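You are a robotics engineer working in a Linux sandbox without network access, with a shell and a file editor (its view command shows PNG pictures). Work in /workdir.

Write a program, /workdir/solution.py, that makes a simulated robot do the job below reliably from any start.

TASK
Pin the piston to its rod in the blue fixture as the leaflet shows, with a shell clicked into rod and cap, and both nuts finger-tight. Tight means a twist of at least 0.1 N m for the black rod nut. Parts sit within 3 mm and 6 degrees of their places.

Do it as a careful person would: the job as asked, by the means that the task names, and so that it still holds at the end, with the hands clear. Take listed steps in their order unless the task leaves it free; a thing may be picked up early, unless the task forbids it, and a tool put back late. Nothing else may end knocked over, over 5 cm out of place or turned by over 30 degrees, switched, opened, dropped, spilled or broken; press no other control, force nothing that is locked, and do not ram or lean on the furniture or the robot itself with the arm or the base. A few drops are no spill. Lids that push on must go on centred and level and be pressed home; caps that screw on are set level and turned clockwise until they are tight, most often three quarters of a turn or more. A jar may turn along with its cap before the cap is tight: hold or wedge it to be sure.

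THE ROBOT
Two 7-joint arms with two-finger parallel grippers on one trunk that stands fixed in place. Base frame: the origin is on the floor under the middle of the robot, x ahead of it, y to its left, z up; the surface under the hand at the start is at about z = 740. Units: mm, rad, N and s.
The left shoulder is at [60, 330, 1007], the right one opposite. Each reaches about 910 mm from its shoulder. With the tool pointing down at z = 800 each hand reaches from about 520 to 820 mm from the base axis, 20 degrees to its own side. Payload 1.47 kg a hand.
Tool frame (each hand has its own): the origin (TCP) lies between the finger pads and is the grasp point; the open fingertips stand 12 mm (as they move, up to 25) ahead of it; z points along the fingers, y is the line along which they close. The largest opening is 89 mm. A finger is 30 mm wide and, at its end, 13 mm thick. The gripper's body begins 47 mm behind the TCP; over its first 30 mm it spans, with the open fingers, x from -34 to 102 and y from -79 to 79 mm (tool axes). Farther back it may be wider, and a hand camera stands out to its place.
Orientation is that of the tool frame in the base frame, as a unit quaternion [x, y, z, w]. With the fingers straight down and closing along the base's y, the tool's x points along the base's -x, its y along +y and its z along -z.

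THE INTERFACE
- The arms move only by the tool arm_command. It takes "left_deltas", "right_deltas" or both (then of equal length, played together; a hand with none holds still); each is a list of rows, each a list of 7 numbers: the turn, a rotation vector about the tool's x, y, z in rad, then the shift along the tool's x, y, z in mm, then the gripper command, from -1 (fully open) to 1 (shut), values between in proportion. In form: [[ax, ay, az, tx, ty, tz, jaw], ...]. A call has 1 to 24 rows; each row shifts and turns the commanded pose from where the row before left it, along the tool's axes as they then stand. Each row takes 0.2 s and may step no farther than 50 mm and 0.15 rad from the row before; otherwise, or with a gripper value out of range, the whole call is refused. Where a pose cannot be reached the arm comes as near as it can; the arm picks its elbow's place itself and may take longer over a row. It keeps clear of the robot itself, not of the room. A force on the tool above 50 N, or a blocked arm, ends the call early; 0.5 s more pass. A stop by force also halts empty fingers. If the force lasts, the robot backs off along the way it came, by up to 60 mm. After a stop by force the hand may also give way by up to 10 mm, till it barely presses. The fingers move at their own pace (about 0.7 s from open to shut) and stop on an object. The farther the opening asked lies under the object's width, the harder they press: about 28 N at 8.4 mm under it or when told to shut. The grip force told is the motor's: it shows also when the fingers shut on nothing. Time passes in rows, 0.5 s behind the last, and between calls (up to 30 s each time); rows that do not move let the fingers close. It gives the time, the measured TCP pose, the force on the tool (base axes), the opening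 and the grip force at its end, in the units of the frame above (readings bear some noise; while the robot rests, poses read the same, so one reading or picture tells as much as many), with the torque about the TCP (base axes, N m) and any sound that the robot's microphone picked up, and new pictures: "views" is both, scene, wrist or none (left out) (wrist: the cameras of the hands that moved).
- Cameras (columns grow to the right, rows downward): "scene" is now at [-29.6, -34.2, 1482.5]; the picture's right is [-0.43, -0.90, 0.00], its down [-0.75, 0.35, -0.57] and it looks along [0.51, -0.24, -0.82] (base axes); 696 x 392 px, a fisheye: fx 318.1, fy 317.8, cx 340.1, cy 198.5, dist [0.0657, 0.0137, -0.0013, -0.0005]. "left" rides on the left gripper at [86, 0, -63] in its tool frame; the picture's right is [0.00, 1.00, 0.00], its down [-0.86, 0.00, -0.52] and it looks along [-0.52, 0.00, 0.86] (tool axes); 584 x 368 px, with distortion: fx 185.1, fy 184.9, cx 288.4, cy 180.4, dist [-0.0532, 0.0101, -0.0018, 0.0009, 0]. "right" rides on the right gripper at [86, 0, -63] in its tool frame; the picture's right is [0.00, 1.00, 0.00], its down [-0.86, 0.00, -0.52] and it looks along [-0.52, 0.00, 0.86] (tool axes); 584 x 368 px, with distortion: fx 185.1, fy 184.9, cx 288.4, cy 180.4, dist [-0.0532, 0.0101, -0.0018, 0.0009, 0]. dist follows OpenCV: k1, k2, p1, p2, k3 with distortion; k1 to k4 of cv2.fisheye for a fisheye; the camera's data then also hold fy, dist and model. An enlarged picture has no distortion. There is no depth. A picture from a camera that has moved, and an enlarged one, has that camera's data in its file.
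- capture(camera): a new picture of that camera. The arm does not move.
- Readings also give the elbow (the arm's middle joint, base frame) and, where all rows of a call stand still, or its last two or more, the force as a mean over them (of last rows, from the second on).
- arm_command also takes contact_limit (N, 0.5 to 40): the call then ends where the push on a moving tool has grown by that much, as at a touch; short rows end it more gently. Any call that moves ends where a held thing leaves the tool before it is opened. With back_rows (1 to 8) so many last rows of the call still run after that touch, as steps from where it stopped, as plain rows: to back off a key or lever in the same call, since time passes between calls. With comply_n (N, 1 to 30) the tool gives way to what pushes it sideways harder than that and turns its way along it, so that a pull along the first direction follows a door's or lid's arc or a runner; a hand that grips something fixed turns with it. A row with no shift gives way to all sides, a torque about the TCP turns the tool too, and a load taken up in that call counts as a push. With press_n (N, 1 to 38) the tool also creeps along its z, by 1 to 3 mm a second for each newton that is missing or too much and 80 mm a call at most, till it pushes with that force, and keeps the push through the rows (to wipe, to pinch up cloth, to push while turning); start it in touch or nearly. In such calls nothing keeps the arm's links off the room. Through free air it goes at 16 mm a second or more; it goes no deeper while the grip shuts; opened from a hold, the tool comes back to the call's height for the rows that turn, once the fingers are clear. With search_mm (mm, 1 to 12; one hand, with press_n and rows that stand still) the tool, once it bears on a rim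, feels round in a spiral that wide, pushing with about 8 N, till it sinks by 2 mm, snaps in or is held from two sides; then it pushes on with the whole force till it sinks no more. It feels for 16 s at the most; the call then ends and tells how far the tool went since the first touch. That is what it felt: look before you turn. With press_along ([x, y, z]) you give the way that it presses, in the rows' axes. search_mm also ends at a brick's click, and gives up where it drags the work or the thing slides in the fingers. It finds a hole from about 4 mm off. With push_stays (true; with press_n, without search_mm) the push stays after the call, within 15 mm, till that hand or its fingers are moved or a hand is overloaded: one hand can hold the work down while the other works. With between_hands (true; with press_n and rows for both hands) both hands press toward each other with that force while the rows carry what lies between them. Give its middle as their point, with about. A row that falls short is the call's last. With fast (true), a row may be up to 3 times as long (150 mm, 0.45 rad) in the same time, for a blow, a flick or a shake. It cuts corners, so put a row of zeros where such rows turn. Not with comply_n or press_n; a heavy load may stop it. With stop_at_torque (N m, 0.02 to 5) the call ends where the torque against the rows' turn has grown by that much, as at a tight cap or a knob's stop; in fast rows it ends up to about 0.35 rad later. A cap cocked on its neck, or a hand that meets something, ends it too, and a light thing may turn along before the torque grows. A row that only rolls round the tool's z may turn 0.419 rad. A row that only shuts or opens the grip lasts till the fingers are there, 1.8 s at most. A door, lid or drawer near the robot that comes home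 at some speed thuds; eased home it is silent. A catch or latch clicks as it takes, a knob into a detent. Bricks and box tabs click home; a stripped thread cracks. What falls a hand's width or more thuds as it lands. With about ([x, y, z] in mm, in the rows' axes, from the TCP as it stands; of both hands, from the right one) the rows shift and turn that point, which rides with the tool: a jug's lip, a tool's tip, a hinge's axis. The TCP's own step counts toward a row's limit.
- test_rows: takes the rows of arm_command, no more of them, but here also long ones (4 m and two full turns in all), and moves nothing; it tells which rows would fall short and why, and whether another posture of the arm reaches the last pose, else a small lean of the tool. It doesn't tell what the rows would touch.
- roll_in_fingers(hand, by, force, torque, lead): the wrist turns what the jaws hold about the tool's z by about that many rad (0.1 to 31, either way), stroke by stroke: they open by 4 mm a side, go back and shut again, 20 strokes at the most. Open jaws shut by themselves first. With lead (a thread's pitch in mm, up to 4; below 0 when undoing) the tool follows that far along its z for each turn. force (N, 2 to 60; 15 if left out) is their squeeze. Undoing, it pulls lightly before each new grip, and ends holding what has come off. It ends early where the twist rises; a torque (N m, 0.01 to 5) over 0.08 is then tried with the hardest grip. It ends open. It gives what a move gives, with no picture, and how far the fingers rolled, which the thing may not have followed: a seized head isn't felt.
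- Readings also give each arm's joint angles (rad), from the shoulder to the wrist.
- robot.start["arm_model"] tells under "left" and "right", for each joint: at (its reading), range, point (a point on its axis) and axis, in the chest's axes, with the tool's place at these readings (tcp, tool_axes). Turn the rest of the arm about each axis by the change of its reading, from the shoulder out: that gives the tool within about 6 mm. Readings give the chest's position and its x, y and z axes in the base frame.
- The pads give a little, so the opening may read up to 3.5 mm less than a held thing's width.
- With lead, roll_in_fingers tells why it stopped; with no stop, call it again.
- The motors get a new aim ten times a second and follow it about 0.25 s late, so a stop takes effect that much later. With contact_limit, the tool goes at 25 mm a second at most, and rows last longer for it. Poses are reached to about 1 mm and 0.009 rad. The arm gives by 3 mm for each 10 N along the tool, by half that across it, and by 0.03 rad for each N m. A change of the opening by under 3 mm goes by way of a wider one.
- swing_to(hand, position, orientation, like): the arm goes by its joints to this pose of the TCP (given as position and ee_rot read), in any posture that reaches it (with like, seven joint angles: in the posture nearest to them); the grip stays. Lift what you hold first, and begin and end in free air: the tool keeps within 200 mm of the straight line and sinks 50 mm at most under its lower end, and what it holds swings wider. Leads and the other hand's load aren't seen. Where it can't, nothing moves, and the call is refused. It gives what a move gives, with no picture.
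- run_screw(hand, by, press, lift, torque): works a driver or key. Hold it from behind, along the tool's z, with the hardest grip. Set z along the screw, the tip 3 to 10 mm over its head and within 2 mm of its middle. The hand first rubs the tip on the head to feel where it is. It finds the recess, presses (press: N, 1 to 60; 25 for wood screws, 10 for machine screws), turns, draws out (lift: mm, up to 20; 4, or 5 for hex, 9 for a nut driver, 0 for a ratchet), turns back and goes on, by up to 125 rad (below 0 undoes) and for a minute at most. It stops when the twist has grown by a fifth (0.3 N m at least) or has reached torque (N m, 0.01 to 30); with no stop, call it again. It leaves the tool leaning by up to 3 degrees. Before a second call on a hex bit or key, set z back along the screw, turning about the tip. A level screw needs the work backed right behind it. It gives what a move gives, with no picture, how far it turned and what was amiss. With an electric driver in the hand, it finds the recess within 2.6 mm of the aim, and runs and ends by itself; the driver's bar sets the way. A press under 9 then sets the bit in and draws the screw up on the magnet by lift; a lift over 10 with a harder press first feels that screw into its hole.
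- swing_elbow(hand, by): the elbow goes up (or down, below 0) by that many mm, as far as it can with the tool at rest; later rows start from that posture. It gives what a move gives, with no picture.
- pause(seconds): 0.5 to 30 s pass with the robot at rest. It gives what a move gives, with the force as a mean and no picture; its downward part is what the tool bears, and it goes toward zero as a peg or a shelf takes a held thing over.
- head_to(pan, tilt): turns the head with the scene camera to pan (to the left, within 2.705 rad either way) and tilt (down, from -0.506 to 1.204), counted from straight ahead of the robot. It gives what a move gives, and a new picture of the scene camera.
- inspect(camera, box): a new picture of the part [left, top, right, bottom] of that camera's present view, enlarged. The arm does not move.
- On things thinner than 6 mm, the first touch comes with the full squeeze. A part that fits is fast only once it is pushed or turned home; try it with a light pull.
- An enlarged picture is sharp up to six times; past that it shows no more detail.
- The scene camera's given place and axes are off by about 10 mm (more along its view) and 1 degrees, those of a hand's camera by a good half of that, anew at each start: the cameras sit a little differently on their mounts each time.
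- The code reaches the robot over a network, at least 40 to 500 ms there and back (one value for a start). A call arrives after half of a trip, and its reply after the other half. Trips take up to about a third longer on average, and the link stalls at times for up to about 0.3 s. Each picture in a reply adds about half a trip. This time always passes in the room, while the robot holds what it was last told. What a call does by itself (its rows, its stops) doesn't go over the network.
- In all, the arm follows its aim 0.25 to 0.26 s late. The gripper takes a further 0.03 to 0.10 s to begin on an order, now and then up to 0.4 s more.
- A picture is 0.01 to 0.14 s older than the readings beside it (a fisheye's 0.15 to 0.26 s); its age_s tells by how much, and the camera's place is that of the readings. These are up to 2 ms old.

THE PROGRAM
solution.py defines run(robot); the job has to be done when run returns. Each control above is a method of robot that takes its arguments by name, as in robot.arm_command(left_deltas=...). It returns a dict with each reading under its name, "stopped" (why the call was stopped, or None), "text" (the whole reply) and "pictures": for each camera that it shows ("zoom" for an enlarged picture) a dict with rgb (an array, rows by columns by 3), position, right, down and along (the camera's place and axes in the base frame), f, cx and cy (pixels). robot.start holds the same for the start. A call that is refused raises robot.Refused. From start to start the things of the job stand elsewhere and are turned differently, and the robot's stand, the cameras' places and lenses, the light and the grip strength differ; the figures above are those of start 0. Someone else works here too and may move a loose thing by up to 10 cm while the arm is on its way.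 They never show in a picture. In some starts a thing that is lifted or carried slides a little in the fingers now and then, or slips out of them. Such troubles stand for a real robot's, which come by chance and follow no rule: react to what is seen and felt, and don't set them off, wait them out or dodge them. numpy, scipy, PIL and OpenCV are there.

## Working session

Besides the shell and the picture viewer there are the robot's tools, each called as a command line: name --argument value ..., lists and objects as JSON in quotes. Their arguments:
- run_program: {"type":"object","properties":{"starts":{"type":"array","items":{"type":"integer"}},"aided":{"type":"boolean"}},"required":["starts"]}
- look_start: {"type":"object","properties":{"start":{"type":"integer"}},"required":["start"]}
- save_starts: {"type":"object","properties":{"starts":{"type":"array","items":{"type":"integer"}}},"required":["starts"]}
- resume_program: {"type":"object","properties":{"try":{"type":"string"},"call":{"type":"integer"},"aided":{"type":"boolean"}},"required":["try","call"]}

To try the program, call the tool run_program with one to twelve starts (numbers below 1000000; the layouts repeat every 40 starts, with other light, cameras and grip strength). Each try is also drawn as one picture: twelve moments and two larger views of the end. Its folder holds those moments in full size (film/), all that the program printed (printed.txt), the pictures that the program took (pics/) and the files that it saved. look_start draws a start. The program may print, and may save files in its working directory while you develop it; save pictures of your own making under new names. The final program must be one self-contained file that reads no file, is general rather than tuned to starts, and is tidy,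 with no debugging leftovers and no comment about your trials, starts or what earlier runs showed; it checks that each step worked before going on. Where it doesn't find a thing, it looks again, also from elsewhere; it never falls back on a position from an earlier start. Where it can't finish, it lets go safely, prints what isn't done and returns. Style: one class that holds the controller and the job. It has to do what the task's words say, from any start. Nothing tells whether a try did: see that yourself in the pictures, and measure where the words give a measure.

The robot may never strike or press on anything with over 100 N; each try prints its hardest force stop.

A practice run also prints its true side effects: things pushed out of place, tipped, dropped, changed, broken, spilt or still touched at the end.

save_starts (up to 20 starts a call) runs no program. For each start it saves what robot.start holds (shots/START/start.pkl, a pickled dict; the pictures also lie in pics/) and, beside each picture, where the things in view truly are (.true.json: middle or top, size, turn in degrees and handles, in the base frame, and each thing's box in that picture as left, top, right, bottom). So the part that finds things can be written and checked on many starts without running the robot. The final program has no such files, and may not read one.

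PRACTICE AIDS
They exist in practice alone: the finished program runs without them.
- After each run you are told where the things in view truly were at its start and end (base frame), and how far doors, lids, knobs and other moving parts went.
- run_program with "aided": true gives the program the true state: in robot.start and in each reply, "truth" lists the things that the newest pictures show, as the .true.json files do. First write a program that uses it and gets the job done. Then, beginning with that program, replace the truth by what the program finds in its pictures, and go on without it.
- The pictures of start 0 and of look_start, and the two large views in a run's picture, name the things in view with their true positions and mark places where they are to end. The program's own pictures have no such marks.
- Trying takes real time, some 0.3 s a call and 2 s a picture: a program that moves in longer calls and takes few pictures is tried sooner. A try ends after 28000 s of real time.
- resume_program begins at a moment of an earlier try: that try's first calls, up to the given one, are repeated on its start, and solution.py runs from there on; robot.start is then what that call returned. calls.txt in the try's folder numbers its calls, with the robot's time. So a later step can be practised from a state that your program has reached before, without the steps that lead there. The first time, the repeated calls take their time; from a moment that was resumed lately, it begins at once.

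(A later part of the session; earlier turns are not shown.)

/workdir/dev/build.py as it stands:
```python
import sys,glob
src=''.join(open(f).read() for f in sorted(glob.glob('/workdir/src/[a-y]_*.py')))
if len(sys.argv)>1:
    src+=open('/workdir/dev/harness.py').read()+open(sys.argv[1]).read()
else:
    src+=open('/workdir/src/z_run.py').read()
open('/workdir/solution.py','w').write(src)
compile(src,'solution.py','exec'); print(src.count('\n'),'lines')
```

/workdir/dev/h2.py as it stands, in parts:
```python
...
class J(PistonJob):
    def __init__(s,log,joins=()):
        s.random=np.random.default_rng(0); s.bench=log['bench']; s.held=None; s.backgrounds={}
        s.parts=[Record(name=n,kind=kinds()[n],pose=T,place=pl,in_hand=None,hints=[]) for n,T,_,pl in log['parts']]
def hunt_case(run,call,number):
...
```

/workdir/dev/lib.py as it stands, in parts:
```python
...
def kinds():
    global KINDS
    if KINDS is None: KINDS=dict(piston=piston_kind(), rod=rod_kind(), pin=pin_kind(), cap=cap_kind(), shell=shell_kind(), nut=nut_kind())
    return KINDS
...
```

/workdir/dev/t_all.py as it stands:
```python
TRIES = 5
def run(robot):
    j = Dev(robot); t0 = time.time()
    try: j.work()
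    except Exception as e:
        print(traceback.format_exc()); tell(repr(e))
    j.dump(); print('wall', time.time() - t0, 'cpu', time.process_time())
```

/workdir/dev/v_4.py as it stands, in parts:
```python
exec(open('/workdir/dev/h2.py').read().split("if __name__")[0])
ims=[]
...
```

```bash
cd /workdir && cat src/e_job.py
```

```text
# ---------------------------------------------------------------- the job

PARKED = shift(380, 380, 1100)
ROBOT_ITSELF = blocks([block(-90, 40, -50, 50, 700, 1600), block(-100, 500, 250, 480, 1050, 1450),
                       block(-50, 150, 240, 420, 700, 1300), block(-100, 160, -500, 500, 600, 740)])
LITTER = blocks([block(-290, 125, -227, 320, 0, 40)])
LANE = blocks([block(-200, 0, -45, 45, 0, 40)])
OVER_MAT, BOWS = (-120, 50, 120), ((0, 0), (0.6, 0), (0, 60), (0.6, 60), (0, 130), (1, 130))
STANDOFF, LIFT, TRIES = 65, 40, 10
TIGHT = 0.2         # N m
TOUCHING = -0.2     # the room, as ease rates it, at which a link all but touches
AGILE = 0.7         # the agility under which the robot may take another posture along rows than is foreseen
LOOKOUTS = (-190, 30), (-120, -110), (-120, 150), (-250, 0)
TILES = [[(x, y, 0) for x in xs for y in ys] for xs, ys in (
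    ((-290, -60), (-215, 80)), ((-290, -60), (20, 320)), ((-110, 125), (-215, 80)), ((-110, 125), (20, 320)),
    ((105, 260), (-215, 320)))]
ON_TABLE, IN_HAND, SLID = (4, 4, 0.3, 0.2, 0.2, 5), (0.4, 0.3, 0.4, 0.4, 0.6, 0.4), (2, 0.4, 2, 2, 4, 2)
HUNG = (0.8, 1, 0.15, 0.1, 0.3, 0.6)
SEATS = dict(   # where a part comes from, its play on the way, and how far off it may sit; in mm and degrees
    piston=((-56, 0, 0), (2, 2, 0.2, 0.2, 0.2, 3), (2, 2.5, 2, 2, 2, 4)),
    rod=((0, 0, 20), (1, 1.5, 0.5, 0.5, 0.7, 1), (3, 3, 2, 2, 2, 4)),
    pin=((-20, 0, 0), (3, 1, 1, 0.1, 1, 1), (9, 3, 3, 9, 5, 5)),
    cap=((0, 0, -35), (1, 1, 1, 1, 1, 1), (2.5, 2.5, 2, 2.5, 4, 4)))
WAYS_UP = [(turn(Z, azimuth) @ turn(Y, tilt))[:3, Z] for azimuth, tilt in
           ((0, 0), (180, 37), (90, 37), (-90, 37), (-45, 45), (135, 20), (-135, 20), (90, 9), (180, 90))]


def rows_along(way, jaw):
    return [[*np.roll(untwist(inv(a) @ b), 3).tolist(), jaw] for a, b in zip(way, way[1:])]


def lowering(poses):
    """Paths that lower a part to these poses."""
    return np.stack([shift(z=LIFT) @ poses, poses], 1)


class PistonJob:
    """Drives the right arm through the leaflet's steps. Whatever goes wrong in a step raises RuntimeError."""

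    def __init__(self, robot):
        self.robot, self.reply = robot, robot.start
        self.arm = make_arm(robot.start)
        self.lens = robot.start['pictures']['right']
        self.correction = np.eye(4)     # from the camera's given pose to its true one
        self.biases = []                # from the tool's reading to its pose in each picture
        self.aimed = self.tool()        # where the tool comes to rest under the present command
        self.jaw = -1.0
        self.way_out = []               # poses by which the hand leaves the work that it is at
        self.bench = None               # pose of the fixture
        self.surveyed = False           # whether all that lies on the table is known
        self.backgrounds = {}           # how the bench looked from each lookout at first, without the parts
        self.held = self.grip = None
        self.snapped = False
        self.mishaps = 0                # in the present step
        self.random = np.random.default_rng(0)
        kinds = dict(piston=piston_kind(), rod=rod_kind(), pin=pin_kind(), cap=cap_kind(), shell=shell_kind(),
                     nut=nut_kind())
        self.parts = [Record(number=number, name=name, kind=kinds[name], pose=None, in_hand=None, place=None)
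                      for number, name in enumerate(('piston', 'rod', 'cap', 'pin', 'shell', 'shell', 'nut', 'nut'))]
        self.piston, self.rod, self.cap, self.pin = self.parts[:4]

    # ------------------------------------------------------------ controller

    def call(self, control, **arguments):
        reply = getattr(self.robot, control)(**arguments)
        self.reply = {**self.reply, **reply}
        self.snapped |= 'snap' in reply['text']
        return reply

    def act(self, control, **arguments):
        """Moves the robot and watches the load; tells why the move was stopped, if it was."""
        reply = self.call(control, **arguments)
        self.aimed = self.tool()
        if self.held and (self.gap() < self.grip.width - 5 or 'left the tool' in reply['text']
                          or 'thud' in reply['text']):
            raise RuntimeError(f'the {self.held.name} has slipped')
        return reply['stopped']

    def reading(self, hand='right'):
        return frame(self.reply[f'{hand}_position'], Rotation.from_quat(self.reply[f'{hand}_ee_rot']).as_matrix())

    def bias(self):
        return np.median(self.biases or [np.zeros(6)], 0)

    def tool(self):
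        return compound(self.bias(), self.reading())

    def joints(self):
        return np.array(self.reply['right_joint angles'])

    def gap(self):
        return float(np.clip(self.reply['right_finger_gap'], 0, WIDEST))

    def send(self, rows, hand='right', **options):
        for first in range(0, len(rows), 24):
            stopped = self.act('arm_command', **{f'{hand}_deltas': rows[first:first + 24]}, **options)
            if stopped:
                return stopped
        return None

    def go(self, corners, step, **options):
        """Goes straight from corner to corner. After slow moves the reading's scatter is averaged out."""
        way, stopped = densify(np.array([[self.aimed, *corners]]), step, 0.13)[0], None
        while len(way) > 1 and not stopped:
            count = len(way) if self.bench is None else self.safe_rows(way)
            stopped, way = self.send(rows_along(way[:count + 1], self.jaw), **options), way[count:]
        error = untwist(inv(corners[-1]) @ self.tool())
        if not stopped and step < 6 and norm(error[:3]) < 1.6:
            self.aimed = corners[-1] @ twist(0.4 * error)
        return stopped

    def move(self, *corners, step=40):
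        """Goes through the corners and makes sure of arriving."""
        for _ in range(2):
            stopped = self.go(corners, step)
            distance, angle = offset(self.tool(), corners[-1])
            if stopped or distance > 25:
                raise RuntimeError(f'a move ended {distance:.0f} mm short ({stopped})')
            if distance < 5 and angle < 2:
                return
            corners = corners[-1:]
        raise RuntimeError('the arm does not reach its aim')

    def glide(self, target):
        """Goes straight to a target, the last bit in short legs that take out the arm's lag."""
        way = densify(np.array([[self.aimed, target]]), 1)[0]
        for short, step in ((7, 12), (3.5, 4), (0, 4)):
            if short == 0 or len(way) > short + 2:
                self.move(way[-1 - int(short)], step=step)

    def feel(self, target, limit, step=1.5):
        """Goes gently toward the target; tells whether a touch ended the move."""
        return bool(self.go([target], step, contact_limit=limit))

    def press(self, direction, force, seconds, **options):
        along = (np.array(direction, float) @ self.tool()[:3, :3]).tolist()
        self.send([[0, 0, 0, 0, 0, 0, self.jaw]] * round(5 * seconds), press_n=force, press_along=along, **options)

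    def set_gap(self, gap):
        self.jaw, aimed = float(np.clip(1 - 2 * gap / WIDEST, -1, 1)), self.aimed
        self.send([[0, 0, 0, 0, 0, 0, self.jaw]])
        if offset(aimed, self.aimed)[0] < 1.6:
            self.aimed = aimed

    def swing(self, *postures):
        """Goes by the joints through the postures, in pieces so short that the robot cannot choose another way."""
        for start, end in zip([self.joints(), *postures], postures):
            change = abs((end - start) * (1, 1, 1, 1, 1, 1, 0.6)).max()
            for joints in np.linspace(start, end, int(change / 0.3 + 0.75) + 1)[1:]:
                before, pose = self.tool(), forward(self.arm, joints[None])[0][0]
                try:
                    stopped = self.act('swing_to', hand='right', position=pose[:3, 3].tolist(), like=joints.tolist(),
                                       orientation=Rotation.from_matrix(pose[:3, :3]).as_quat().tolist())
                except self.robot.Refused:
                    stopped = self.go([pose], 20)
                if stopped or abs(self.joints() - joints).max() > 1.2 or self.link_room(self.joints()) < TOUCHING:
                    self.way_out = [before]
                    raise RuntimeError(f'a swing went astray ({stopped})')

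    # ------------------------------------------------------------ finding a way

    def furniture(self):
        return [(SURROUNDINGS, self.bench), (FIXTURE.boxes, self.bench), (PIN_HOLDER.boxes, self.bench @ HOLDER),
                (ROBOT_ITSELF, np.eye(4))]

    def obstacles(self, without=(), aloft=False):
        """All that the hand must keep clear of; aloft, or before a survey, that is all low on the table."""
        parts = [(part.kind.boxes, part.pose) for part in self.parts
                 if part.pose is not None and part is not self.held and part not in without]
        return gather(self.furniture() + parts + [(LITTER, self.bench)] * (aloft or not self.surveyed))

    def hand_and_load(self):
        load = [(self.held.kind.boxes, self.held.in_hand)] if self.held else []
        return gather([(hand_boxes(round(self.gap())), np.eye(4)), *load])

    def link_room(self, joints):
        return ease(self.arm, joints, self.obstacles())[0]

    def safe_rows(self, way):
        """Makes sure that no link would touch anything along a way; tells for how many rows the posture is certain."""
        track = follow(self.arm, self.joints()[None], way[None])[0][0]
        room, swerve = self.link_room(track), abs(track - track[0])[:, :5:2].max(1)
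        if room.min() < min(room[0] - 0.1, TOUCHING):
            raise RuntimeError('the arm would come too close to something')
        return max(1, np.argmax(np.r_[swerve[1:] > 0.6, True]))

    def in_free_air(self, poses, margin):
        """Whether the hand and its load are clear of everything, and the load is over the table's free part."""
        free = clearance(poses, self.hand_and_load(), self.obstacles(aloft=True), far=margin + 1) > margin
        x, y, _ = np.moveaxis(apply(inv(self.bench), poses[..., :3, 3]), -1, 0)
        return free & (x > MAT[0] + 15) & (y < MAT[3] + 15) if self.held else free

    def gateways(self, pose, joints, margin):
        """Places in free air to which straight ways lead from a pose, with their joint angles and distances."""
        lengths, fixed = np.arange(0, 241, 10), self.obstacles()
        righting = np.cross(pose[:3, Z], (0, 0, -1)) / 150
        steps = [np.r_[direction, 0, 0, 0] for direction in (-pose[:3, Z], *WAYS_UP)]
        steps += [np.r_[direction, righting] for direction in WAYS_UP[:3]]
        ways = np.array([[compound(length * step, pose) for length in lengths] for step in steps])
        track, kept = follow(self.arm, np.tile(joints, (len(ways), 1)), ways)
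        margins, room = ease(self.arm, track, fixed), clearance(ways, self.hand_and_load(), fixed, far=6)
        kept &= (margins > np.minimum(margins[..., :1].T, (0, 0, AGILE / 2)).T - 0.1).all(0) & (room > room[:, :1] - 2)
        free = np.logical_and.accumulate(kept, 1) & (margins[:2].min(0) > 0) & self.in_free_air(ways, margin + 4)
        free &= np.cumsum(free, 1) % 5 == 1
        free[1:, 0] = False
        return ways[free], track[free], lengths[free.nonzero()[1]]

    def passable(self, tracks, margin):
        """Which of these dense tracks of joint angles the arm can run through with its load."""
        good = ease(self.arm, tracks, self.obstacles())[:2].min((0, 2)) > 0
        for some in (np.s_[3::6], np.s_[:]):
            if good.any():
                tools = forward(self.arm, tracks[good, some].reshape(-1, 7))[0]
                good[good] = self.in_free_air(tools, margin).reshape(good.sum(), -1).all(1)
        return good

    def swingable(self, corners, margin):
        """Which of these series of postures the arm can swing through."""
        return self.passable(filled_in(corners), margin)

    def crossable(self, outs, ins, starts, ends, margin):
        """Between which pairs of poses straight rows lead from the one posture to the other."""
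        tracks, kept = follow(self.arm, starts, densify(np.stack([outs, ins], 1), 15, 0.08))
        agility = ease(self.arm, tracks, self.obstacles())[2]
        kept &= agility > np.minimum(agility[:, [0, -1]].min(1, keepdims=True), AGILE) - 0.1
        good = np.flatnonzero(kept.all(1) & (abs(tracks[:, -1] - ends).max(1) < 0.2))
        return good[self.passable(tracks[good], margin)] if len(good) else good

    def hazard(self, corners):
        """The length of each series of postures; with a load, weighted by how far it would fall or go astray."""
        tracks = filled_in(corners, 18)
        steps = norm(np.diff(tracks, axis=1), axis=2)
        if self.held:
            loads = inv(self.bench) @ forward(self.arm, tracks[:, 1:].reshape(-1, 7))[0] @ self.held.in_hand
            x, y, z = (loads[:, :3] @ np.r_[self.held.kind.middle, 1]).T
            steps *= (z + 2 * np.hypot(x - x.clip(-210, -50), y - y.clip(-60, 120))).reshape(steps.shape) ** 2
        return steps.sum(1)

    def detour(self, start, end, inward, margin):
        """Postures through which the arm can swing from start to end in a roundabout way; None if none are found."""
        first, last = forward(self.arm, np.array([start, end]))[0][:, :3, 3]
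        found = []
        for spread in (0.15, 0.4, 0.8, 0.4):
            shares, pulls = self.random.uniform((0.2, 0), (0.8, 1.5), (120, 1, 2)).transpose(2, 0, 1)
            vias = start + shares * (end - start) + self.random.normal(0, spread, (120, 7))
            aims = forward(self.arm, vias)[0]
            aims[:, :3, 3] = first + shares * (last - first) + pulls * inward + self.random.normal(0, 70, (120, 3))
            vias = pursue(self.arm, vias, aims, 4)[0]
            vias = vias[ease(self.arm, vias, self.obstacles()).min(0) > 0.3]
            near, far = (vias[self.swingable(np.stack([joints + 0 * vias, vias], 1), margin)]
                         for joints in (start, end)) if len(vias) else ((), ())
            series = np.array([(start, one, other, end) for one in near[:30] for other in far[:30]])
            if len(series):
                series = series[np.argsort(self.hazard(series))[:60]]
                found += list(series[self.swingable(series, margin)][:1])
            if found and not self.held:
                break
        return found[self.hazard(np.array(found)).argmin()] if found else None

    def tightened(self, corners, margin):
        """Bends a series of postures bit by bit to lessen its hazard for the load."""
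        if not self.held:
            return corners
        corners = filled_in(corners[None], 6)[0]
        shares = np.linspace(0, 1, len(corners))[:, None]
        for spread in np.geomspace(0.25, 0.05, 30):
            peaks, widths = self.random.uniform((0, 0.1), (1, 0.5), (200, 1, 1, 2)).transpose(3, 0, 1, 2)
            bumps = np.exp(-((shares - peaks) / widths) ** 2) * (shares % 1 > 0)
< truncated lines 271-298 >
...uts[i], ins[j], self.tightened(corners, margin)
        return None

    def seek_room(self):
        """Takes that one of many short steps, drawn by chance, which leaves the arm and the hand the most room."""
        pose, fixed = self.tool(), self.obstacles()
        steps = self.random.normal((0, 0, 15, 0, 0, 0), (25, 25, 25, 0.12, 0.12, 0.12), (300, 6))
        ways = np.array([[compound(share * step, pose) for share in np.linspace(0, 1, 9)] for step in steps])
        track, kept = follow(self.arm, np.tile(self.joints(), (len(ways), 1)), ways)
        margins = np.array([*ease(self.arm, track, fixed), clearance(ways, self.hand_and_load(), fixed, far=30) / 30])
        good = (kept & (margins > np.minimum(margins[..., :1], 0.3) - 0.07).all(0)).all(1)
        if good.any():
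            merit = np.minimum(margins[:, good, -1], 1).sum(0) - norm(steps[good, :3], axis=1) / 300
            self.move(ways[good][merit.argmax(), -1], step=15)

    def travel(self, target, joints):
        """Brings the hand through free air to the target, arriving in the given posture."""
        step = 25 if self.held else 40
        for margin in (14, 14, 10, 10, 6):
            found = self.route(target, joints, margin)
            if not found:
                self.seek_room()
                continue
            out, gateway, postures = found
            if not len(postures):
                self.move(out, gateway, target, step=step)
                return
            if offset(self.tool(), out)[0] > 4:
                self.move(out, step=step)
            self.swing(*postures)
            if max(offset(self.tool(), target)) > 4:
                self.move(target, step=step)
            return
        raise RuntimeError('no clear way leads there')

    # ------------------------------------------------------------ looking

    def take(self, reply, camera):
        view = make_view(reply['pictures'][camera], self.correction, self.gap())
        reading, before = self.reading(), self.bias()
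        self.biases.append(untwist(frame(view.tool[:3, 3] - reading[:3, 3], view.tool[:3, :3] @ reading[:3, :3].T)))
        self.aimed = compound(self.bias() - before, self.aimed)
        return view

    def look(self, points, margin=8):
        """An enlarged picture that holds the points, with so many mm around them."""
        lens = self.lens
        wide = Record(camera=self.tool() @ CAMERA @ self.correction, f=lens['f'], centre=(lens['cx'], lens['cy']),
                      bend=lens['dist'])
        pixels, size = project(wide, points), np.array(lens['rgb'].shape[1::-1])
        half = np.maximum(np.ptp(pixels, axis=0) / 2 + margin * magnification(wide, np.mean(points, 0)), size / 14)
        half = np.minimum(half, size / 2 - 1)
        middle = np.clip((pixels.min(0) + pixels.max(0)) / 2, half, size - 1 - half)
        box = np.r_[middle - half, middle + half].round().astype(int).tolist()
        return self.take(self.call('inspect', camera='right', box=box), 'zoom')

    def face(self, point, stances):
        """Points the camera at a place from the first easy one of the (azimuth, tilt, distance) stances."""
        poses = np.array([frame(point, (hand_axes(azimuth, tilt) @ CAMERA)[:3, :3]) @ shift(z=-distance) @ inv(CAMERA)
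                          for azimuth, tilt, distance in stances])
        fixed = self.obstacles()
        cost, joints = best_postures(self.arm, poses[:, None], fixed, self.joints())
        cost += 0.3 * np.arange(len(poses))
        cost[clearance(poses, self.hand_and_load(), fixed) < 19] = np.inf
        if np.isfinite(cost.min()):
            self.travel(poses[cost.argmin()], joints[cost.argmin()])
        return np.isfinite(cost.min())

    def screens(self, view, without=()):
        """What may hide a part in this view."""
        things = [(finger_shapes(view.gap).whole, view.tool), (FIXTURE.shape, self.bench),
                  (PIN_HOLDER.shape, self.bench @ HOLDER)]
        for part in self.parts:
            pose = view.tool @ part.in_hand if part is self.held else part.pose
            if pose is not None and part not in without:
                things.append((part.kind.shape, pose))
        return things

    # ------------------------------------------------------------ getting ready

    def park_left_arm(self):
        start = self.reading('left')
        for _ in range(2):
            way = densify(np.array([[self.reading('left'), frame(PARKED[:3, 3], start[:3, :3])]]), 45)[0]
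            self.send(rows_along(way, -1.0), hand='left')
            if self.reading('left')[Y, 3] > PARKED[Y, 3] - 30:
                return
        raise RuntimeError('the left arm does not get out of the way')

    def find_bench(self):
        view = make_view(self.lens, self.correction, WIDEST)
        for x, y in ((0, 0), (60, 60), (-60, 60), (0, 60)):
            if x or y:
                self.move(shift(x, y) @ self.tool())
                view = self.take(self.call('capture', camera='right'), 'right')
            self.bench = find_mat(view)
            if self.bench is not None:
                return
        raise RuntimeError('the mat with the fixture is not to be seen')

    def sight_fixture(self):
        """Fits the fixture, wherever the camera's error puts it in the picture."""
        view = self.look(apply(self.bench, FIXTURE.shape.points), margin=22)
        screens = [(finger_shapes(view.gap).whole, view.tool)]
        pose, _ = slide(view, FIXTURE.shape, self.bench, 35, screens)
        result = fit([view], FIXTURE.shape, pose, (15, 15, 15, 2, 2, 2), lambda _: screens, basis=pose,
                     reaches=(5, 3.5, 2.5, 1.6, 1, 0.7))
        return view, result

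    def sight_fingers(self):
        shapes = finger_shapes(round(self.gap(), 1))
        view = self.look(apply(self.tool(), shapes.plates.points), margin=4)
        pose = view.camera @ inv(CAMERA @ self.correction)
        pose, _ = slide(view, shapes.plates, pose, 4, [(shapes.links, pose)])
        return view, fit([view], shapes.plates, pose, (3, 3, 3, 0.3, 0.3, 0.3), lambda _: [(shapes.links, pose)],
                         basis=pose, reaches=(1.2, 0.8, 0.5, 0.4))

    def calibrate(self):
        """Finds the fixture and the camera's true place on the hand."""
        sightings, fingers, misfit = [], [], np.inf
        for azimuth, tilt in ((0, 45), (-60, 45), (-90, 15), (60, 15), (0, 5), (-30, 25), (30, 35), (-60, 0)):
            stances = [(azimuth * share, tilt + more, distance) for share in (1, 0.7) for more in (0, -10, 10)
                       for distance in (260, 310)]
            if not self.face(apply(self.bench, (0, 0, 70)), stances):
                continue
            view, result = self.sight_fixture()
            if result.share > 0.5:
                sightings = [(view, result), *(seen for seen in sightings if seen[1].share > 0.8 * result.share)]
                self.correction, self.bench, misfit = solve_camera(sightings, fingers, self.bench)
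            if len(sightings) >= 5 and misfit < 2:
                break
        else:
            raise RuntimeError('the fixture cannot be measured')
        for y in (40, 110, -30):
            self.face(apply(self.bench, (-110, y, 0)), [(0, 25, 230), (0, 10, 230), (-40, 20, 230)])
            for gap in (WIDEST, 30):
                self.set_gap(gap)
                view, result = self.sight_fingers()
                if result.share > 0.5:
                    fingers.append((view, result))
            self.set_gap(WIDEST)
            if fingers:
                break
        self.correction, self.bench, _ = solve_camera(sightings, fingers, self.bench)

    # ------------------------------------------------------------ finding the parts

    def find_parts(self, view, wanted):
        """Checks that the wanted parts lie where they were, and searches the view for those that do not.

        Gives each part that was searched for with its likeliest fit, whether or not that was good enough.
        """
        lining = self.placed('cap')
        maps, screens = colour_maps(view, self.bench), self.screens(view, without=[*wanted, lining])
        if lining:
            maps['steel'] = maps['both']
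        holder = screens.pop(2)
        for shape, pose in screens:
            blank_out(maps, view, shape, pose)
        fixed, level = gather(self.furniture()), self.bench[Z, 3]

        def accept(part, results, enough=1.1):
            best = max(results, key=lambda result: result.merit, default=None)
            good = best and (best.share > enough or best.share > 0.6 and best.merit > 0.35)
            part.pose = settled(part.kind, best.pose, level) if good else None
            if good:
                screens.append((part.kind.shape, part.pose))
                blank_out(maps, view, *screens[-1])

        screens.append(holder)
        for part in wanted:
            last = self.bench @ PIN_REST if part.pose is None and part.name == 'pin' else part.pose
            accept(part, [] if last is None else [judge(view, part.kind, last, maps, screens)], enough=0.78)
        blank_out(maps, view, *holder)
        hints = []
        for part in wanted:
            if part.pose is None:
                results = []
                for pose, unusual in candidates(view, part.kind, maps, screens, level):
                    if clearance(shift(z=4) @ pose, part.kind.boxes, fixed) > -5:
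                        results.append(judge(view, part.kind, pose, maps, screens))
                        results[-1].merit *= 0.75 if unusual else 1
                accept(part, results)
                hints += [(part, max(results, key=lambda result: result.merit))] if results else []
        return hints

    def look_closer(self, part, hint):
        """Searches for a small part from close by, unless the fit from afar leaves no doubt."""
        point = apply(hint.pose, part.kind.middle)
        sure = part.pose is not None and right_side_up(part.kind, part.pose) and hint.share > 0.75
        if part.name in ('shell', 'nut') and not sure and hint.merit > 0.15 and self.face(
                point, [(azimuth, tilt, far) for far in (190, 250) for tilt in (10, 30) for azimuth in (0, -50, 50)]):
            part.pose = None
            self.find_parts(self.look(point[None], margin=15 + part.kind.size), [part])

    def hunt(self, part, views):
        """The pose of a part that has fallen onto or against something, from the lookouts' views; None if not found."""
        unlike = [other for other in self.parts if part.name == 'shell' and other.kind.colour in ('steel', 'black')]
        marks = []
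        for lookout, view in views.items():
            maps, (fingers, *others) = colour_maps(view, self.bench), self.screens(view, without=unlike)
            news = dict(changed=changes(view, self.backgrounds.get(lookout, view), self.bench[Z, 3] + 40))
            for screen in (fingers, *others):
                blank_out(maps, view, *screen)
            for screen in (fingers, *others[2:]):
                blank_out(news, view, *screen)
            on_mat = np.where(maps[part.kind.colour], 1, -0.6 if part.kind.colour == 'copper' else maps['pale'])
            marks.append(np.where(maps['mat'], on_mat, news['changed']))
        views, fixed, results = list(views.values()), gather(self.furniture()), []
        for pose, cover in tumble(views, marks, part.kind, self.bench, self.random):
            result = fit(views, part.kind.shape, pose, (5, 5, 5, 10, 10, 10), self.screens,
                         reaches=(*np.geomspace(max(3, part.kind.size / 30), 2, 4), 1.3, 1))
            result.merit = result.share + 0.5 * cover
            if result.share > 0.5 and cover > 0.2 and clearance(result.pose, part.kind.boxes, fixed) > -12:
                results.append(result)
            if len(results) >= 5 and max(found.share for found in results) > 0.75:
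                break
        if not results:
            return None
        pose = max(results, key=lambda result: result.merit).pose
        return pose @ turn(X, -np.degrees(np.arctan2(pose[Z, Y], pose[Z, Z]))) if part.name == 'pin' else pose

    def overlook(self, x, y):
        return any(self.face(apply(self.bench, (x, y, 0)), [(0, tilt, distance)])
                   for distance in (450, 410, 370) for tilt in (15, 5))

    def survey(self):
        """Brings the places of the loose parts up to date, looking from elsewhere while one is missing.

        Gives those that do not lie properly on the table.
        """
        wanted, views = self.loose(seen=False), {}
        for lookout in LOOKOUTS:
            if (wanted or not self.backgrounds) and self.overlook(*lookout):
                self.set_gap(WIDEST)
                views[lookout] = join_views([self.look(apply(self.bench, tile), margin=0) for tile in TILES])
                for part, hint in self.find_parts(views[lookout], wanted):
                    self.look_closer(part, hint)
                wanted = [part for part in wanted if part.pose is None]
        for part in wanted:
            part.pose = self.hunt(part, views)
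        for lookout, view in views.items():
            if lookout not in self.backgrounds:
                self.backgrounds[lookout] = without(view, self.screens(view)[3:])
        self.surveyed = True
        return [part for part in wanted if part.pose is not None]

    def loose(self, seen=True):
        return [part for part in self.parts if not part.place and (part.pose is not None or not seen)]

    def measure(self, part, spread, moves=(np.eye(4),), reach=6):
        """Fits a part from close by; spread tells how far it may be from where it is thought to be.

        Failing that it is sought within reach of where the moves take it, a held part's in the tool's axes.
        """
        held, shape = part is self.held, part.kind.shape
        extent = [self.load()] if held else [part.pose, *(part.pose @ move for move in moves)]
        view = self.look(np.concatenate([apply(pose, shape.points) for pose in extent]), margin=reach + 2)
        screens, plane = self.screens(view, without=[part]), None if held else np.eye(3)[Z]
        poses = [view.tool @ move @ part.in_hand if held else part.pose @ move for move in moves]
        slid = sorted((slide(view, shape, pose, reach, screens, plane) for pose in poses), key=lambda found: -found[1])
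        starts = [(view.tool @ part.in_hand if held else part.pose, spread)]
        starts += [(pose, SLID if held else spread) for pose, _ in slid[:6]]
        results = [fit([view], shape, *start, lambda _: screens, view.tool if held else None,
                       reaches=(2.5, 1.6, 1, 0.6, 0.4)) for start in starts]
        for result in results:
            result.share *= min(1, result.count / (0.4 * results[0].count + 1))
            result.in_hand = inv(view.tool) @ result.pose
        return max(results, key=lambda result: result.share + 0.06 * (result is results[0]))
```

```bash
cd /workdir && python3 - <<'E'
s=open('dev/h2.py').read()
s=s.replace("s.parts=[Record(name=n,kind=kinds()[n],pose=T,place=pl,in_hand=None,hints=[]) for n,T,_,pl in log['parts']]","s.parts=[Record(number=i,name=n,kind=kinds()[n],pose=T,place=pl,in_hand=None) for i,(n,T,_,pl) in enumerate(log['parts'])]")
open('dev/h2.py','w').write(s)
E
python3 dev/build.py dev/t_all.py; cat dev/lib.py | head -30; OMP_NUM_THREADS=1 python3 dev/v_4.py 035_start15 035_start28 035_start37 035_start30 035_start26 035_start23
```

```text
2346 lines
import sys,glob,pickle,json,time
import os; _F=f'/tmp/src_all_{os.getpid()}.py'; open(_F,'w').write(''.join(open(f).read() for f in sorted(glob.glob('/workdir/src/[a-z]_*.py')))); exec(compile(open(_F).read(),_F,'exec'))
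np.set_printoptions(precision=2,suppress=True,linewidth=190)
def truth0(s):
    T={}
    for c in ['left','right','scene']:
        for t in json.load(open(f'/workdir/shots/{s%40}/pics/000_{c}.true.json'))['things']: T[(t['name'],tuple(t['centre']))]=t
    return list(T.values())
def bench0(s):
    p=[t for t in truth0(s) if t['name']=='piston pin'][0]['centre']; return shift(p[0]+140,p[1]+100.5,TABLE)
def start0(s): return pickle.load(open(f'/workdir/shots/{s}/start.pkl','rb'))
def draw(v,items,scale=1,step=1.0,gain=1,im=None,screens=()):
    if im is None: im=cv2.resize(np.clip(v.rgb*float(gain),0,255).astype(np.uint8),None,fx=scale,fy=scale,interpolation=cv2.INTER_CUBIC)
    for k,(sh,T) in enumerate(items):
        P,u,n=expected_edges(v,sh,T,step,list(screens)+[o for j,o in enumerate(items) if j!=k])
        for x in np.round((u+.5)*scale-.5).astype(int): im[x[1],x[0]]=(0,255,0)
    return im
def save(ims,out,cols,scale=1):
    h=max(m.shape[0] for m in ims);w=max(m.shape[1] for m in ims)
    W=np.zeros((h*((len(ims)+cols-1)//cols),w*cols,3),np.uint8)
    for i,m in enumerate(ims): W[i//cols*h:i//cols*h+m.shape[0],i%cols*w:i%cols*w+m.shape[1]]=m
    if scale!=1: W=cv2.resize(W,None,fx=scale,fy=scale,interpolation=cv2.INTER_AREA)
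    cv2.imwrite(out,W[...,::-1])
def deg6(T): w=untwist(T); return np.r_[w[:3],np.degrees(w[3:])]
def load_run(d):
    """views of a run, in order, with .log entry"""
    L=pickle.load(open(d+'/log.pkl','rb')); files=sorted((f for f in glob.glob(d+'/pics/*.png') if not f.split('/')[-1].startswith('000')),key=lambda f:int(f.split('/')[-1].split('_')[0]))
    assert len(files)==len(L),(len(files),len(L))
    out=[]
    for f,l in zip(files,L):
035_start15 69 [([-58.9, -164.6, 5.6], 8.0, 0)] True [(array([ -58.7, -165.4,    5.3]), '0 0.96 0.83')] 1.3s
035_start15 605 [([-258.8, 108.5, 8.6], 122.0, 93)] False [(array([-260.1,  107.3,    5.3]), '0 0.52 0.35')] 1.1s
035_start15 641 [([-258.8, 108.5, 8.6], 122.0, 93)] True [(array([-258.1,  107.3,    8. ]), '97 0.80 0.36')] 0.9s
035_start15 680 [([-168.8, 114.4, 7.6], 95.0, 96)] True [(array([-167.8,  113.6,    8. ]), '97 0.78 0.45')] 1.1s
035_start15 738 [([-121.7, 162.4, 8.6], -66.0, 102)] True [(array([-121.5,  161.9,    7.5]), '103 0.93 0.45')] 0.9s
035_start15 783 [([-172.8, 94.4, 8.6], -118.0, 102)] True [(array([-172.2,   93.9,    7.5]), '103 0.94 0.43')] 0.7s
035_start28 1192 [([-114.1, -56.7, 7.8], -84.0, 100)] True [(array([-111.8,  -58.4,    5.3]), '0 0.61 0.44')] 1.9s
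035_start28 1222 [([-114.1, -57.7, 7.8], -87.0, 96)] True [(array([-112.6,  -57.3,    8. ]), '97 0.77 0.40')] 4.2s
035_start28 1266 [([-172.0, -4.6, 7.8], -101.0, 96)] True [(array([-170.8,   -4.4,    8. ]), '97 0.78 0.41')] 1.3s
035_start37 89 [([58.7, 192.4, 5.7], -3.0, 0)] True [(array([ 58.5, 191.1,   5.3]), '0 0.96 0.89')] 5.6s
035_start37 882 [] False [(array([  0.1, 254.2,   7.5]), '103 0.37 0.21')] 2.7s
035_start37 906 [] False [(array([ -1. , 255.6,   7.5]), '103 0.51 0.38')] 4.7s
035_start37 942 [([34.5, -77.6, 5.7], -2.0, 0)] True [(array([ 35.1, -78.2,   5.3]), '0 0.94 0.85')] 1.6s
035_start23 53 [([-263.5, -94.4, 5.8], -157.0, 0)] True [(array([-264.8,  -95.2,    5.3]), '0 0.95 0.82')] 1.0s
035_start23 694 [([-265.5, -95.4, 5.8], -163.0, 0)] True [(array([-265.9,  -95.5,    5.3]), '0 0.91 0.78')] 1.0s
```

```bash
cd /workdir && cat src/f_handling.py
```

```text
    # ------------------------------------------------------------ choosing grips

    @staticmethod
    def cramp(ways, gaps, fixed, least):
        """The cost of the hand's nearness to things along each way, at its opening; infinite where it would touch."""
        cost = np.full(len(ways), np.inf)
        table, others = (Record(pose=fixed.pose[some], half=fixed.half[some]) for some in (np.s_[:1], np.s_[1:]))
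        for gap in np.unique(gaps):
            hand, left = hand_boxes(gap), np.flatnonzero(gaps == gap)
            left = left[clearance(ways[left], hand, table, far=2).min(1) > least]
            left = left[clearance(ways[left, 0], hand, others, far=2) > least]
            if len(left):
                room = clearance(densify(ways[left], 14), hand, others, far=10).min(1)
                cost[left] = np.where(room > least, 3 * (1 - room / 10) ** 2, np.inf)
        return cost

    def options(self, part, paths, grips, picking=False, ignoring=(), least=1.0, near=None):
        """For each path and each grip, the cheapest way of the tool, with its cost and its first joint angles.

        A path leads the part from free air to where it rests; for picking it is run backward. Postures are
        preferred that lie near the given joint angles, a set for each grip, or else near the present ones.
        """
        fixed = self.obstacles(without=[part, *ignoring])
        holds = part.kind.symmetry @ np.array([grip.pose for grip in grips])[:, None]
        ways = paths[:, None, None, ::-1] @ holds[:, :, None]
        shape, ways = ways.shape[:3], ways.reshape(-1, *paths.shape[1:])
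        ways = np.concatenate([ways[:, :1] @ shift(z=-STANDOFF), ways], 1)
        cost, widths, openings = (np.broadcast_to(column[:, None], shape).flatten() for column in
                                  np.array([(grip.cost, grip.width, grip.opening) for grip in grips]).T)
        cost += self.cramp(ways[:, 1::-1], openings, fixed, least)
        good = np.isfinite(cost)
        cost[good] += self.cramp(ways[good, 1:], widths[good], fixed, least)
        good, joints = np.isfinite(cost), np.zeros((len(ways), 7))
        ways = ways if picking else ways[:, ::-1]
        near = np.broadcast_to(self.joints() if near is None else near[:, None], (*shape, 7)).reshape(-1, 7)
        if good.any():
            effort, joints[good] = best_postures(self.arm, ways[good], fixed, near[good], 0.05 * least)
            cost[good] += effort
        best = cost.reshape(shape).argmin(2) + np.arange(0, len(ways), shape[2]).reshape(shape[:2])
        return Record(cost=cost[best], ways=ways[best], joints=joints[best])

    def picks(self, part, ignoring=(), near=None):
        """The options for lifting a part from where it lies, one for each of its grips."""
        return self.options(part, lowering(part.pose[None]), part.kind.grips, True, ignoring, near=near)

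    def free_spots(self, part, for_long=False):
        """Places on the mat where the part can be laid down with room for the hand, the best first."""
        spots = apply(self.bench, [(x, y, 20) for x in range(-230, 41, 15) for y in range(-140, 181, 15)])
        fixed = gather([(self.obstacles(without=[part]), np.eye(4))] + [(LANE, self.bench)] * for_long)
        room = point_distance(spots, Record(pose=fixed.pose[1:], half=fixed.half[1:])).min(1)
        merit = np.minimum(room, part.kind.size / 2 + 45) - 0.08 * norm(spots - (480, -270, TABLE), axis=1)
        for _ in range(4):
            spot = spots[merit.argmax()]
            merit[norm(spots - spot, axis=1) < 60] = -np.inf
            yield frame((*spot[:2], self.bench[Z, 3]))

    def layings(self, part, spot, rests):
        """Paths that lay the part down at the spot, clear of other things."""
        kind = part.kind
        poses = np.array([spot @ turn(Z, yaw) @ shift(*-apply(rest, kind.middle)[:2]) @ rest
                          for rest in rests for yaw in headings(kind, rest, 30)])
        poses = poses[clearance(shift(z=12) @ poses, kind.boxes, self.obstacles(without=[part])) > 10]
        return lowering(poses)

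    def regrip_places(self, part):
        """Sets of paths that put the part down for another grip; for the pin, its own holder comes first."""
        if part is self.pin:
            yield lowering((self.bench @ PIN_REST)[None])
        yield from filter(len, (self.layings(part, spot, part.kind.rests) for spot in self.free_spots(part)))

    def plan(self, part, paths, grips, ignoring=()):
        """How to pick the part up, and where to lay it down first if that grip is not among those that serve a path."""
        every = part.kind.grips
        puts = self.options(part, paths, every, False, ignoring)
        direct = np.where([grips in (None, grip.name) for grip in every], puts.cost.min(0), np.inf)
        near = np.where(np.isfinite(direct)[:, None], puts.joints[puts.cost.argmin(0), range(len(every))], self.joints())
        picks = self.picks(part, ignoring, near)
        if np.isinf(picks.cost).all() or np.isinf(direct).all():
            return None
        total, laying = picks.cost[0] + direct, None
        for layings in self.regrip_places(part) if total.min() > 14 else ():
            there, ahead = self.options(part, layings, every).cost, direct
            for _ in range(2):
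                onward = there + (there + ahead).min(1, keepdims=True) + 3
                ahead = np.minimum(direct, onward.min(0))
            totals = picks.cost + onward
            if totals.min() < total.min():
                total, laying = totals.min(0), layings[totals.min(1).argmin()]
            if total.min() < 22:
                break
        best = total.argmin()
        return Record(cost=total[best], grip=every[best], way=picks.ways[0, best], joints=picks.joints[0, best],
                      laying=laying, put=puts.ways[puts.cost[:, best].argmin(), best]) if np.isfinite(total[best]) else None

    def in_the_way(self, part, paths, grips):
        """The loose part that most hinders bringing this one along a path; None if no loose part is to blame."""
        loose = [other for other in self.loose() if other is not part]
        plan = self.plan(part, paths, grips, loose)
        if not plan or not loose:
            return None
        poses = np.concatenate([densify(way[None], 15)[0] for way in (plan.way, plan.put)])
        hand = hand_boxes(plan.grip.opening)
        return min(loose, key=lambda other: clearance(poses, hand, gather([(other.kind.boxes, other.pose)])).min())

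    # ------------------------------------------------------------ handling parts

    def aim(self, pose):
        """Where the tool must be for the held part to have this pose."""
        return pose @ inv(self.held.in_hand)

    def load(self):
        """Where the held part is."""
        return self.tool() @ self.held.in_hand

    def locate(self, part, spread, within=8, share=0.55):
        """Brings the pose of a part that is not in the hand up to date."""
        seen = self.measure(part, spread)
        if seen.share < share or offset(seen.pose, part.pose)[0] > within:
            if part.name == 'nut':  # from afar its wrong pose might pass again
                part.pose = None
            raise RuntimeError(f'the {part.name} is not where it should be')
        part.pose = seen.pose

    def grasp(self, part, grip):
        """Goes in from the standoff and shuts the fingers on the part."""
        aim = part.pose @ grip.pose
        self.way_out = [aim @ shift(z=-STANDOFF)]
        self.glide(aim @ shift(z=-35))
        if self.feel(aim @ shift(z=-3), 5, step=5) or self.feel(aim, 5):
            if offset(self.tool(), aim)[0] > 3:
                raise RuntimeError(f'the fingers met something on their way to the {part.name}')
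            self.move(shift(z=1) @ self.aimed)
        self.set_gap(0)
        if not -4.5 < self.gap() - grip.width < 3:
            self.set_gap(grip.opening)
            raise RuntimeError(f'the fingers missed the {part.name}')
        error = untwist(inv(self.tool()) @ aim) * (1, 0, 1, 0, 1, 0)
        self.held, self.grip, part.in_hand, self.way_out = part, grip, twist(error) @ inv(grip.pose), []

    def pick(self, part, plan):
        """Takes a close look at the part, grips it and lifts it."""
        part.pose, self.grip = plan.way[1] @ inv(plan.grip.pose), plan.grip
        self.set_gap(plan.grip.opening)
        self.travel(plan.way[0], plan.joints)
        self.locate(part, ON_TABLE)
        self.grasp(part, plan.grip)
        self.move(*self.aimed @ inv(plan.way[1]) @ plan.way[2:], step=15)
        self.check_load()

    def take_back(self, part, path, grips):
        """Draws a part that does not sit right out of its place, along the path by which it came."""
        offered = [grip for grip in part.kind.grips if grips in (None, grip.name)]
        picks = self.options(part, np.array([[*path[:-1], part.pose]]), offered, picking=True)
        best = picks.cost.argmin()
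        if np.isinf(picks.cost[0, best]):
            raise RuntimeError(f'the fingers cannot get at the {part.name}')
        self.pick(part, Record(grip=offered[best], way=picks.ways[0, best], joints=picks.joints[0, best]))

    def approach(self, part, path, grips):
        """Brings the empty hand to the start of a part's path with the easiest of the grips, and gives that grip."""
        ways = self.options(part, np.array([path]), grips)
        best = ways.cost.argmin()
        if np.isinf(ways.cost[0, best]):
            raise RuntimeError(f'the fingers cannot get at the {part.name}')
        start = ways.ways[0, best, 0]
        self.set_gap(grips[best].opening)
        self.travel(start, ways.joints[0, best])
        self.way_out = [start]
        return inv(path[0]) @ start

    def distrust_grip(self):
        """Makes the grip that was last chosen, and those like it, less likely to be chosen again."""
        for kind in {id(part.kind): part.kind for part in self.parts}.values():
            if any(grip is self.grip for grip in kind.grips):
                for grip in kind.grips:
                    grip.cost += 1.5 * any(offset(grip.pose, like)[1] < 12 for like in kind.symmetry @ self.grip.pose)

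    def check_load(self):
        """Measures how the part lies in the hand; gives how far (mm, degrees) that is from what was thought."""
        part, before = self.held, self.held.in_hand
        near = [turn(Y, angle) for angle in (0, -4, 4, -9, 9)]
        seen = self.measure(part, IN_HAND, near)
        if seen.share < 0.65:
            far = [frame(depth * CAMERA[:3, Z]) @ turn(Y, angle)
                   for depth in range(-16, 41, 8) for angle in range(-90, 91, 10)]
            part.in_hand = self.measure(part, IN_HAND, far, reach=40).in_hand
            seen = max(seen, self.measure(part, IN_HAND, near), key=lambda result: result.share)
        part.in_hand = seen.in_hand if seen.share > 0.5 else before
        if seen.share <= 0.5:
            raise RuntimeError(f'the {part.name} does not show in the hand')
        return offset(before, part.in_hand)

    def carry(self, paths):
        """Carries the held part to the start of the easiest of the paths, and gives that path."""
        part = self.held
        for _ in range(3):
            grip = Record(**{**vars(self.grip), 'pose': inv(part.in_hand), 'cost': 0.0})
            puts = self.options(part, paths, [grip], least=-1)
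            best = puts.cost.argmin()
            if np.isinf(puts.cost[best]):
                break
            part.in_hand = inv(puts.ways[best, 0, 0]) @ paths[best, 0]
            self.travel(puts.ways[best, 0, 0], puts.joints[best, 0])
            if max(self.check_load()) < 3:
                self.way_out = [self.aim(pose) for pose in paths[best, -2::-1]]
                return paths[best]
        raise RuntimeError(f'the {part.name} lies badly in the hand')

    def check_grip(self):
        """Makes sure that the held part has not slid so far that it could not be worked with."""
        holds = self.held.kind.symmetry @ self.grip.pose
        distance, angle = min((offset(inv(self.held.in_hand), hold) for hold in holds), key=sum)
        if distance > 7 or angle > 35:
            raise RuntimeError(f'the {self.held.name} has slid in the fingers')

    def release(self):
        self.held.pose, self.held = self.load(), None
        self.way_out = [self.aimed @ shift(z=-STANDOFF)]
        self.set_gap(self.grip.opening)

    def back_off(self):
        way, self.way_out = self.way_out, []
        if way:
            self.move(*way, step=15)

    def set_down(self, paths):
        part, place = self.held, self.carry(paths)[-1]
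        if self.feel(self.aim(shift(z=6) @ place), 5, step=5):
            raise RuntimeError(f'something lies where the {part.name} was to be laid')
        self.feel(self.aim(shift(z=-4) @ place), 2, step=1)
        self.release()
        part.pose = place
        self.back_off()

    def bring(self, part, paths, grips=None, nested=False):
        """Gets the part into the hand with a grip that serves one of the paths, regripping on the table as needed.

        Tells whether there was a way to. When nested, no further part is moved out of the way.
        """
        for _ in range(6):
            if part.pose is None:
                raise RuntimeError(f'the {part.name} is not to be seen')
            plan = self.plan(part, paths, grips)
            if plan:
                self.pick(part, plan)
                if plan.laying is None:
                    return True
                self.set_down(plan.laying[None])
            elif right_side_up(part.kind, part.pose) or not self.tip_over(part):
                other = None if nested else self.in_the_way(part, paths, grips)
                if not (other and self.clear_away(other) or part.pose is not None and self.shove(part)):
                    return False
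            self.survey()
        return False

    def clear_away(self, part, nested=True):
        """Lays the part, right side up, where there is room; tells whether there was a way to."""
        spots = self.free_spots(part, for_long=True)
        paths = next(filter(len, (self.layings(part, spot, part.kind.rests[:1]) for spot in spots)), None)
        if paths is None or not self.bring(part, paths, nested=nested):
            return False
        self.set_down(paths)
        return True

    def tip_over(self, part):
        """Lets go of a fallen part just above the table, as nearly right side up as the hand can hold it."""
        kind, spot = part.kind, next(self.free_spots(part))
        picks = self.picks(part)
        usable = np.flatnonzero(np.isfinite(picks.cost[0]))
        for lean, height in ((0, 7), (25, 7), (40, 7), (25, 14), (40, 14), (55, 7), (55, 14), (100, 7), (100, 14)):
            rests = [resting(kind.shape, turn(axis, lean) @ kind.rests[0], height) for axis in (X, Y)]
            paths = self.layings(part, spot, rests)
            if len(usable) and len(paths):
                cost = picks.cost[0, usable] + self.options(part, paths, [kind.grips[i] for i in usable]).cost.min(0)
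                best = usable[cost.argmin()]
                if np.isfinite(cost.min()):
                    self.pick(part, Record(grip=kind.grips[best], way=picks.ways[0, best], joints=picks.joints[0, best]))
                    self.set_down(paths)
                    return True
        return False

    def shoves(self, part, count=12000):
        """Ways, drawn by chance, in which the shut fingertips come down beside a part and push it; with their costs."""
        fixed, body = self.obstacles(without=[part]), gather([(part.kind.boxes, part.pose)])
        middle, size = apply(part.pose, part.kind.middle), part.kind.size
        courses, heights, backs, asides, *leans = self.random.uniform(
            (0, 0, 10, -0.4 * size, 0, -30, -30), (360, 7, size / 2 + 22, 0.4 * size, 360, 45, 30), (count, 7)).T
        lanes = np.array([shift(*middle[:2], TABLE + max(height, 3.5)) @ turn(Z, course)
                          for course, height in zip(courses, heights)])
        starts = np.array([on_tiptoe(apply(lane, (-back, aside, 0)), *lean)
                           for lane, back, aside, *lean in zip(lanes, backs, asides, *leans)])
        moves = np.array([[frame(length * lane[:3, X]) for length in (20, 50, 70)] for lane in lanes])
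        ends = moves[:, 2] @ starts
        ways = np.stack([starts @ shift(z=-STANDOFF), starts, ends, ends @ shift(z=-STANDOFF)], 1)
        good = clearance(moves[:, 0] @ starts, hand_boxes(0), body, far=1) < -4
        good[good] = clearance(densify(ways[good, :2], 12), hand_boxes(0), body, far=3).min(1) > 2
        good[good] = clearance(shift(z=5) @ moves[good, :2] @ part.pose, part.kind.boxes, fixed, far=3).min(1) > 2
        cost = 0.2 * norm(middle + moves[:, 1, :3, 3] - apply(self.bench, OVER_MAT), axis=1) + 25 * abs(asides) / size
        return ways[good], cost[good] + self.cramp(ways[good], np.zeros(good.sum()), fixed, 1)

    def shove(self, part):
        """Pushes a part that cannot be gripped where it lies into the open, if there is a way to."""
        ways, cost = self.shoves(part)
        order = np.argsort(cost)[:min(300, np.isfinite(cost).sum())]
        if len(order):
            effort, joints = best_postures(self.arm, ways[order], self.obstacles(without=[part]), self.joints())
            cost = cost[order] + effort
        if not np.isfinite(cost).any():
            return False
        above, start, end, _ = ways[order[cost.argmin()]]
        self.set_gap(0)
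        self.travel(above, joints[cost.argmin()])
        self.way_out = [above]
        self.glide(start @ shift(z=-35))
        if not self.feel(start, 4, step=4):
            self.feel(end, 15, step=4)
        self.way_out = [self.aimed @ shift(z=-STANDOFF)]
        self.back_off()
        return True

    def set_down_by_touch(self):
        """Lowers a part whose pose in the hand is not known onto a free spot, and lets go where it touches."""
        part, spot = self.held, next(self.free_spots(self.held))
        poses = np.array([shift(z=part.kind.size + 40) @ spot @ hand_axes(azimuth, tilt)
                          for azimuth in range(0, 360, 30) for tilt in (0, 20)])
        ways = np.stack([poses, shift(z=-part.kind.size) @ poses], 1)
        cost, joints = best_postures(self.arm, ways, self.obstacles(), self.joints())
        above = poses[cost.argmin()]
        self.travel(above, joints[cost.argmin()])
        self.feel(shift(z=-part.kind.size - 12) @ above, 3, step=4)
        self.release()
        part.pose, self.surveyed, self.way_out = None, False, [above]
        self.back_off()

    def recover(self):
        """Frees the hand after a step has gone wrong; what it still holds is laid down."""
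        part, self.held = self.held, None
        if part:
            self.set_gap(0)
            if self.gap() > 2:
                self.held, part.place = part, None
                if self.gap() < self.grip.width - 4.5:
                    self.grip = Record(**{**vars(self.grip), 'width': self.gap() + 1})
            elif not part.place:
                part.pose, self.surveyed = None, False
        self.back_off()
        if self.held:
            try:
                self.check_load()
                spots = self.free_spots(part)
                self.set_down(np.concatenate([self.layings(part, spot, part.kind.rests) for spot in spots]))
            except RuntimeError:
                if not self.held or self.gap() < self.grip.width - 4.5:
                    raise
                self.back_off()
                self.set_down_by_touch()
```

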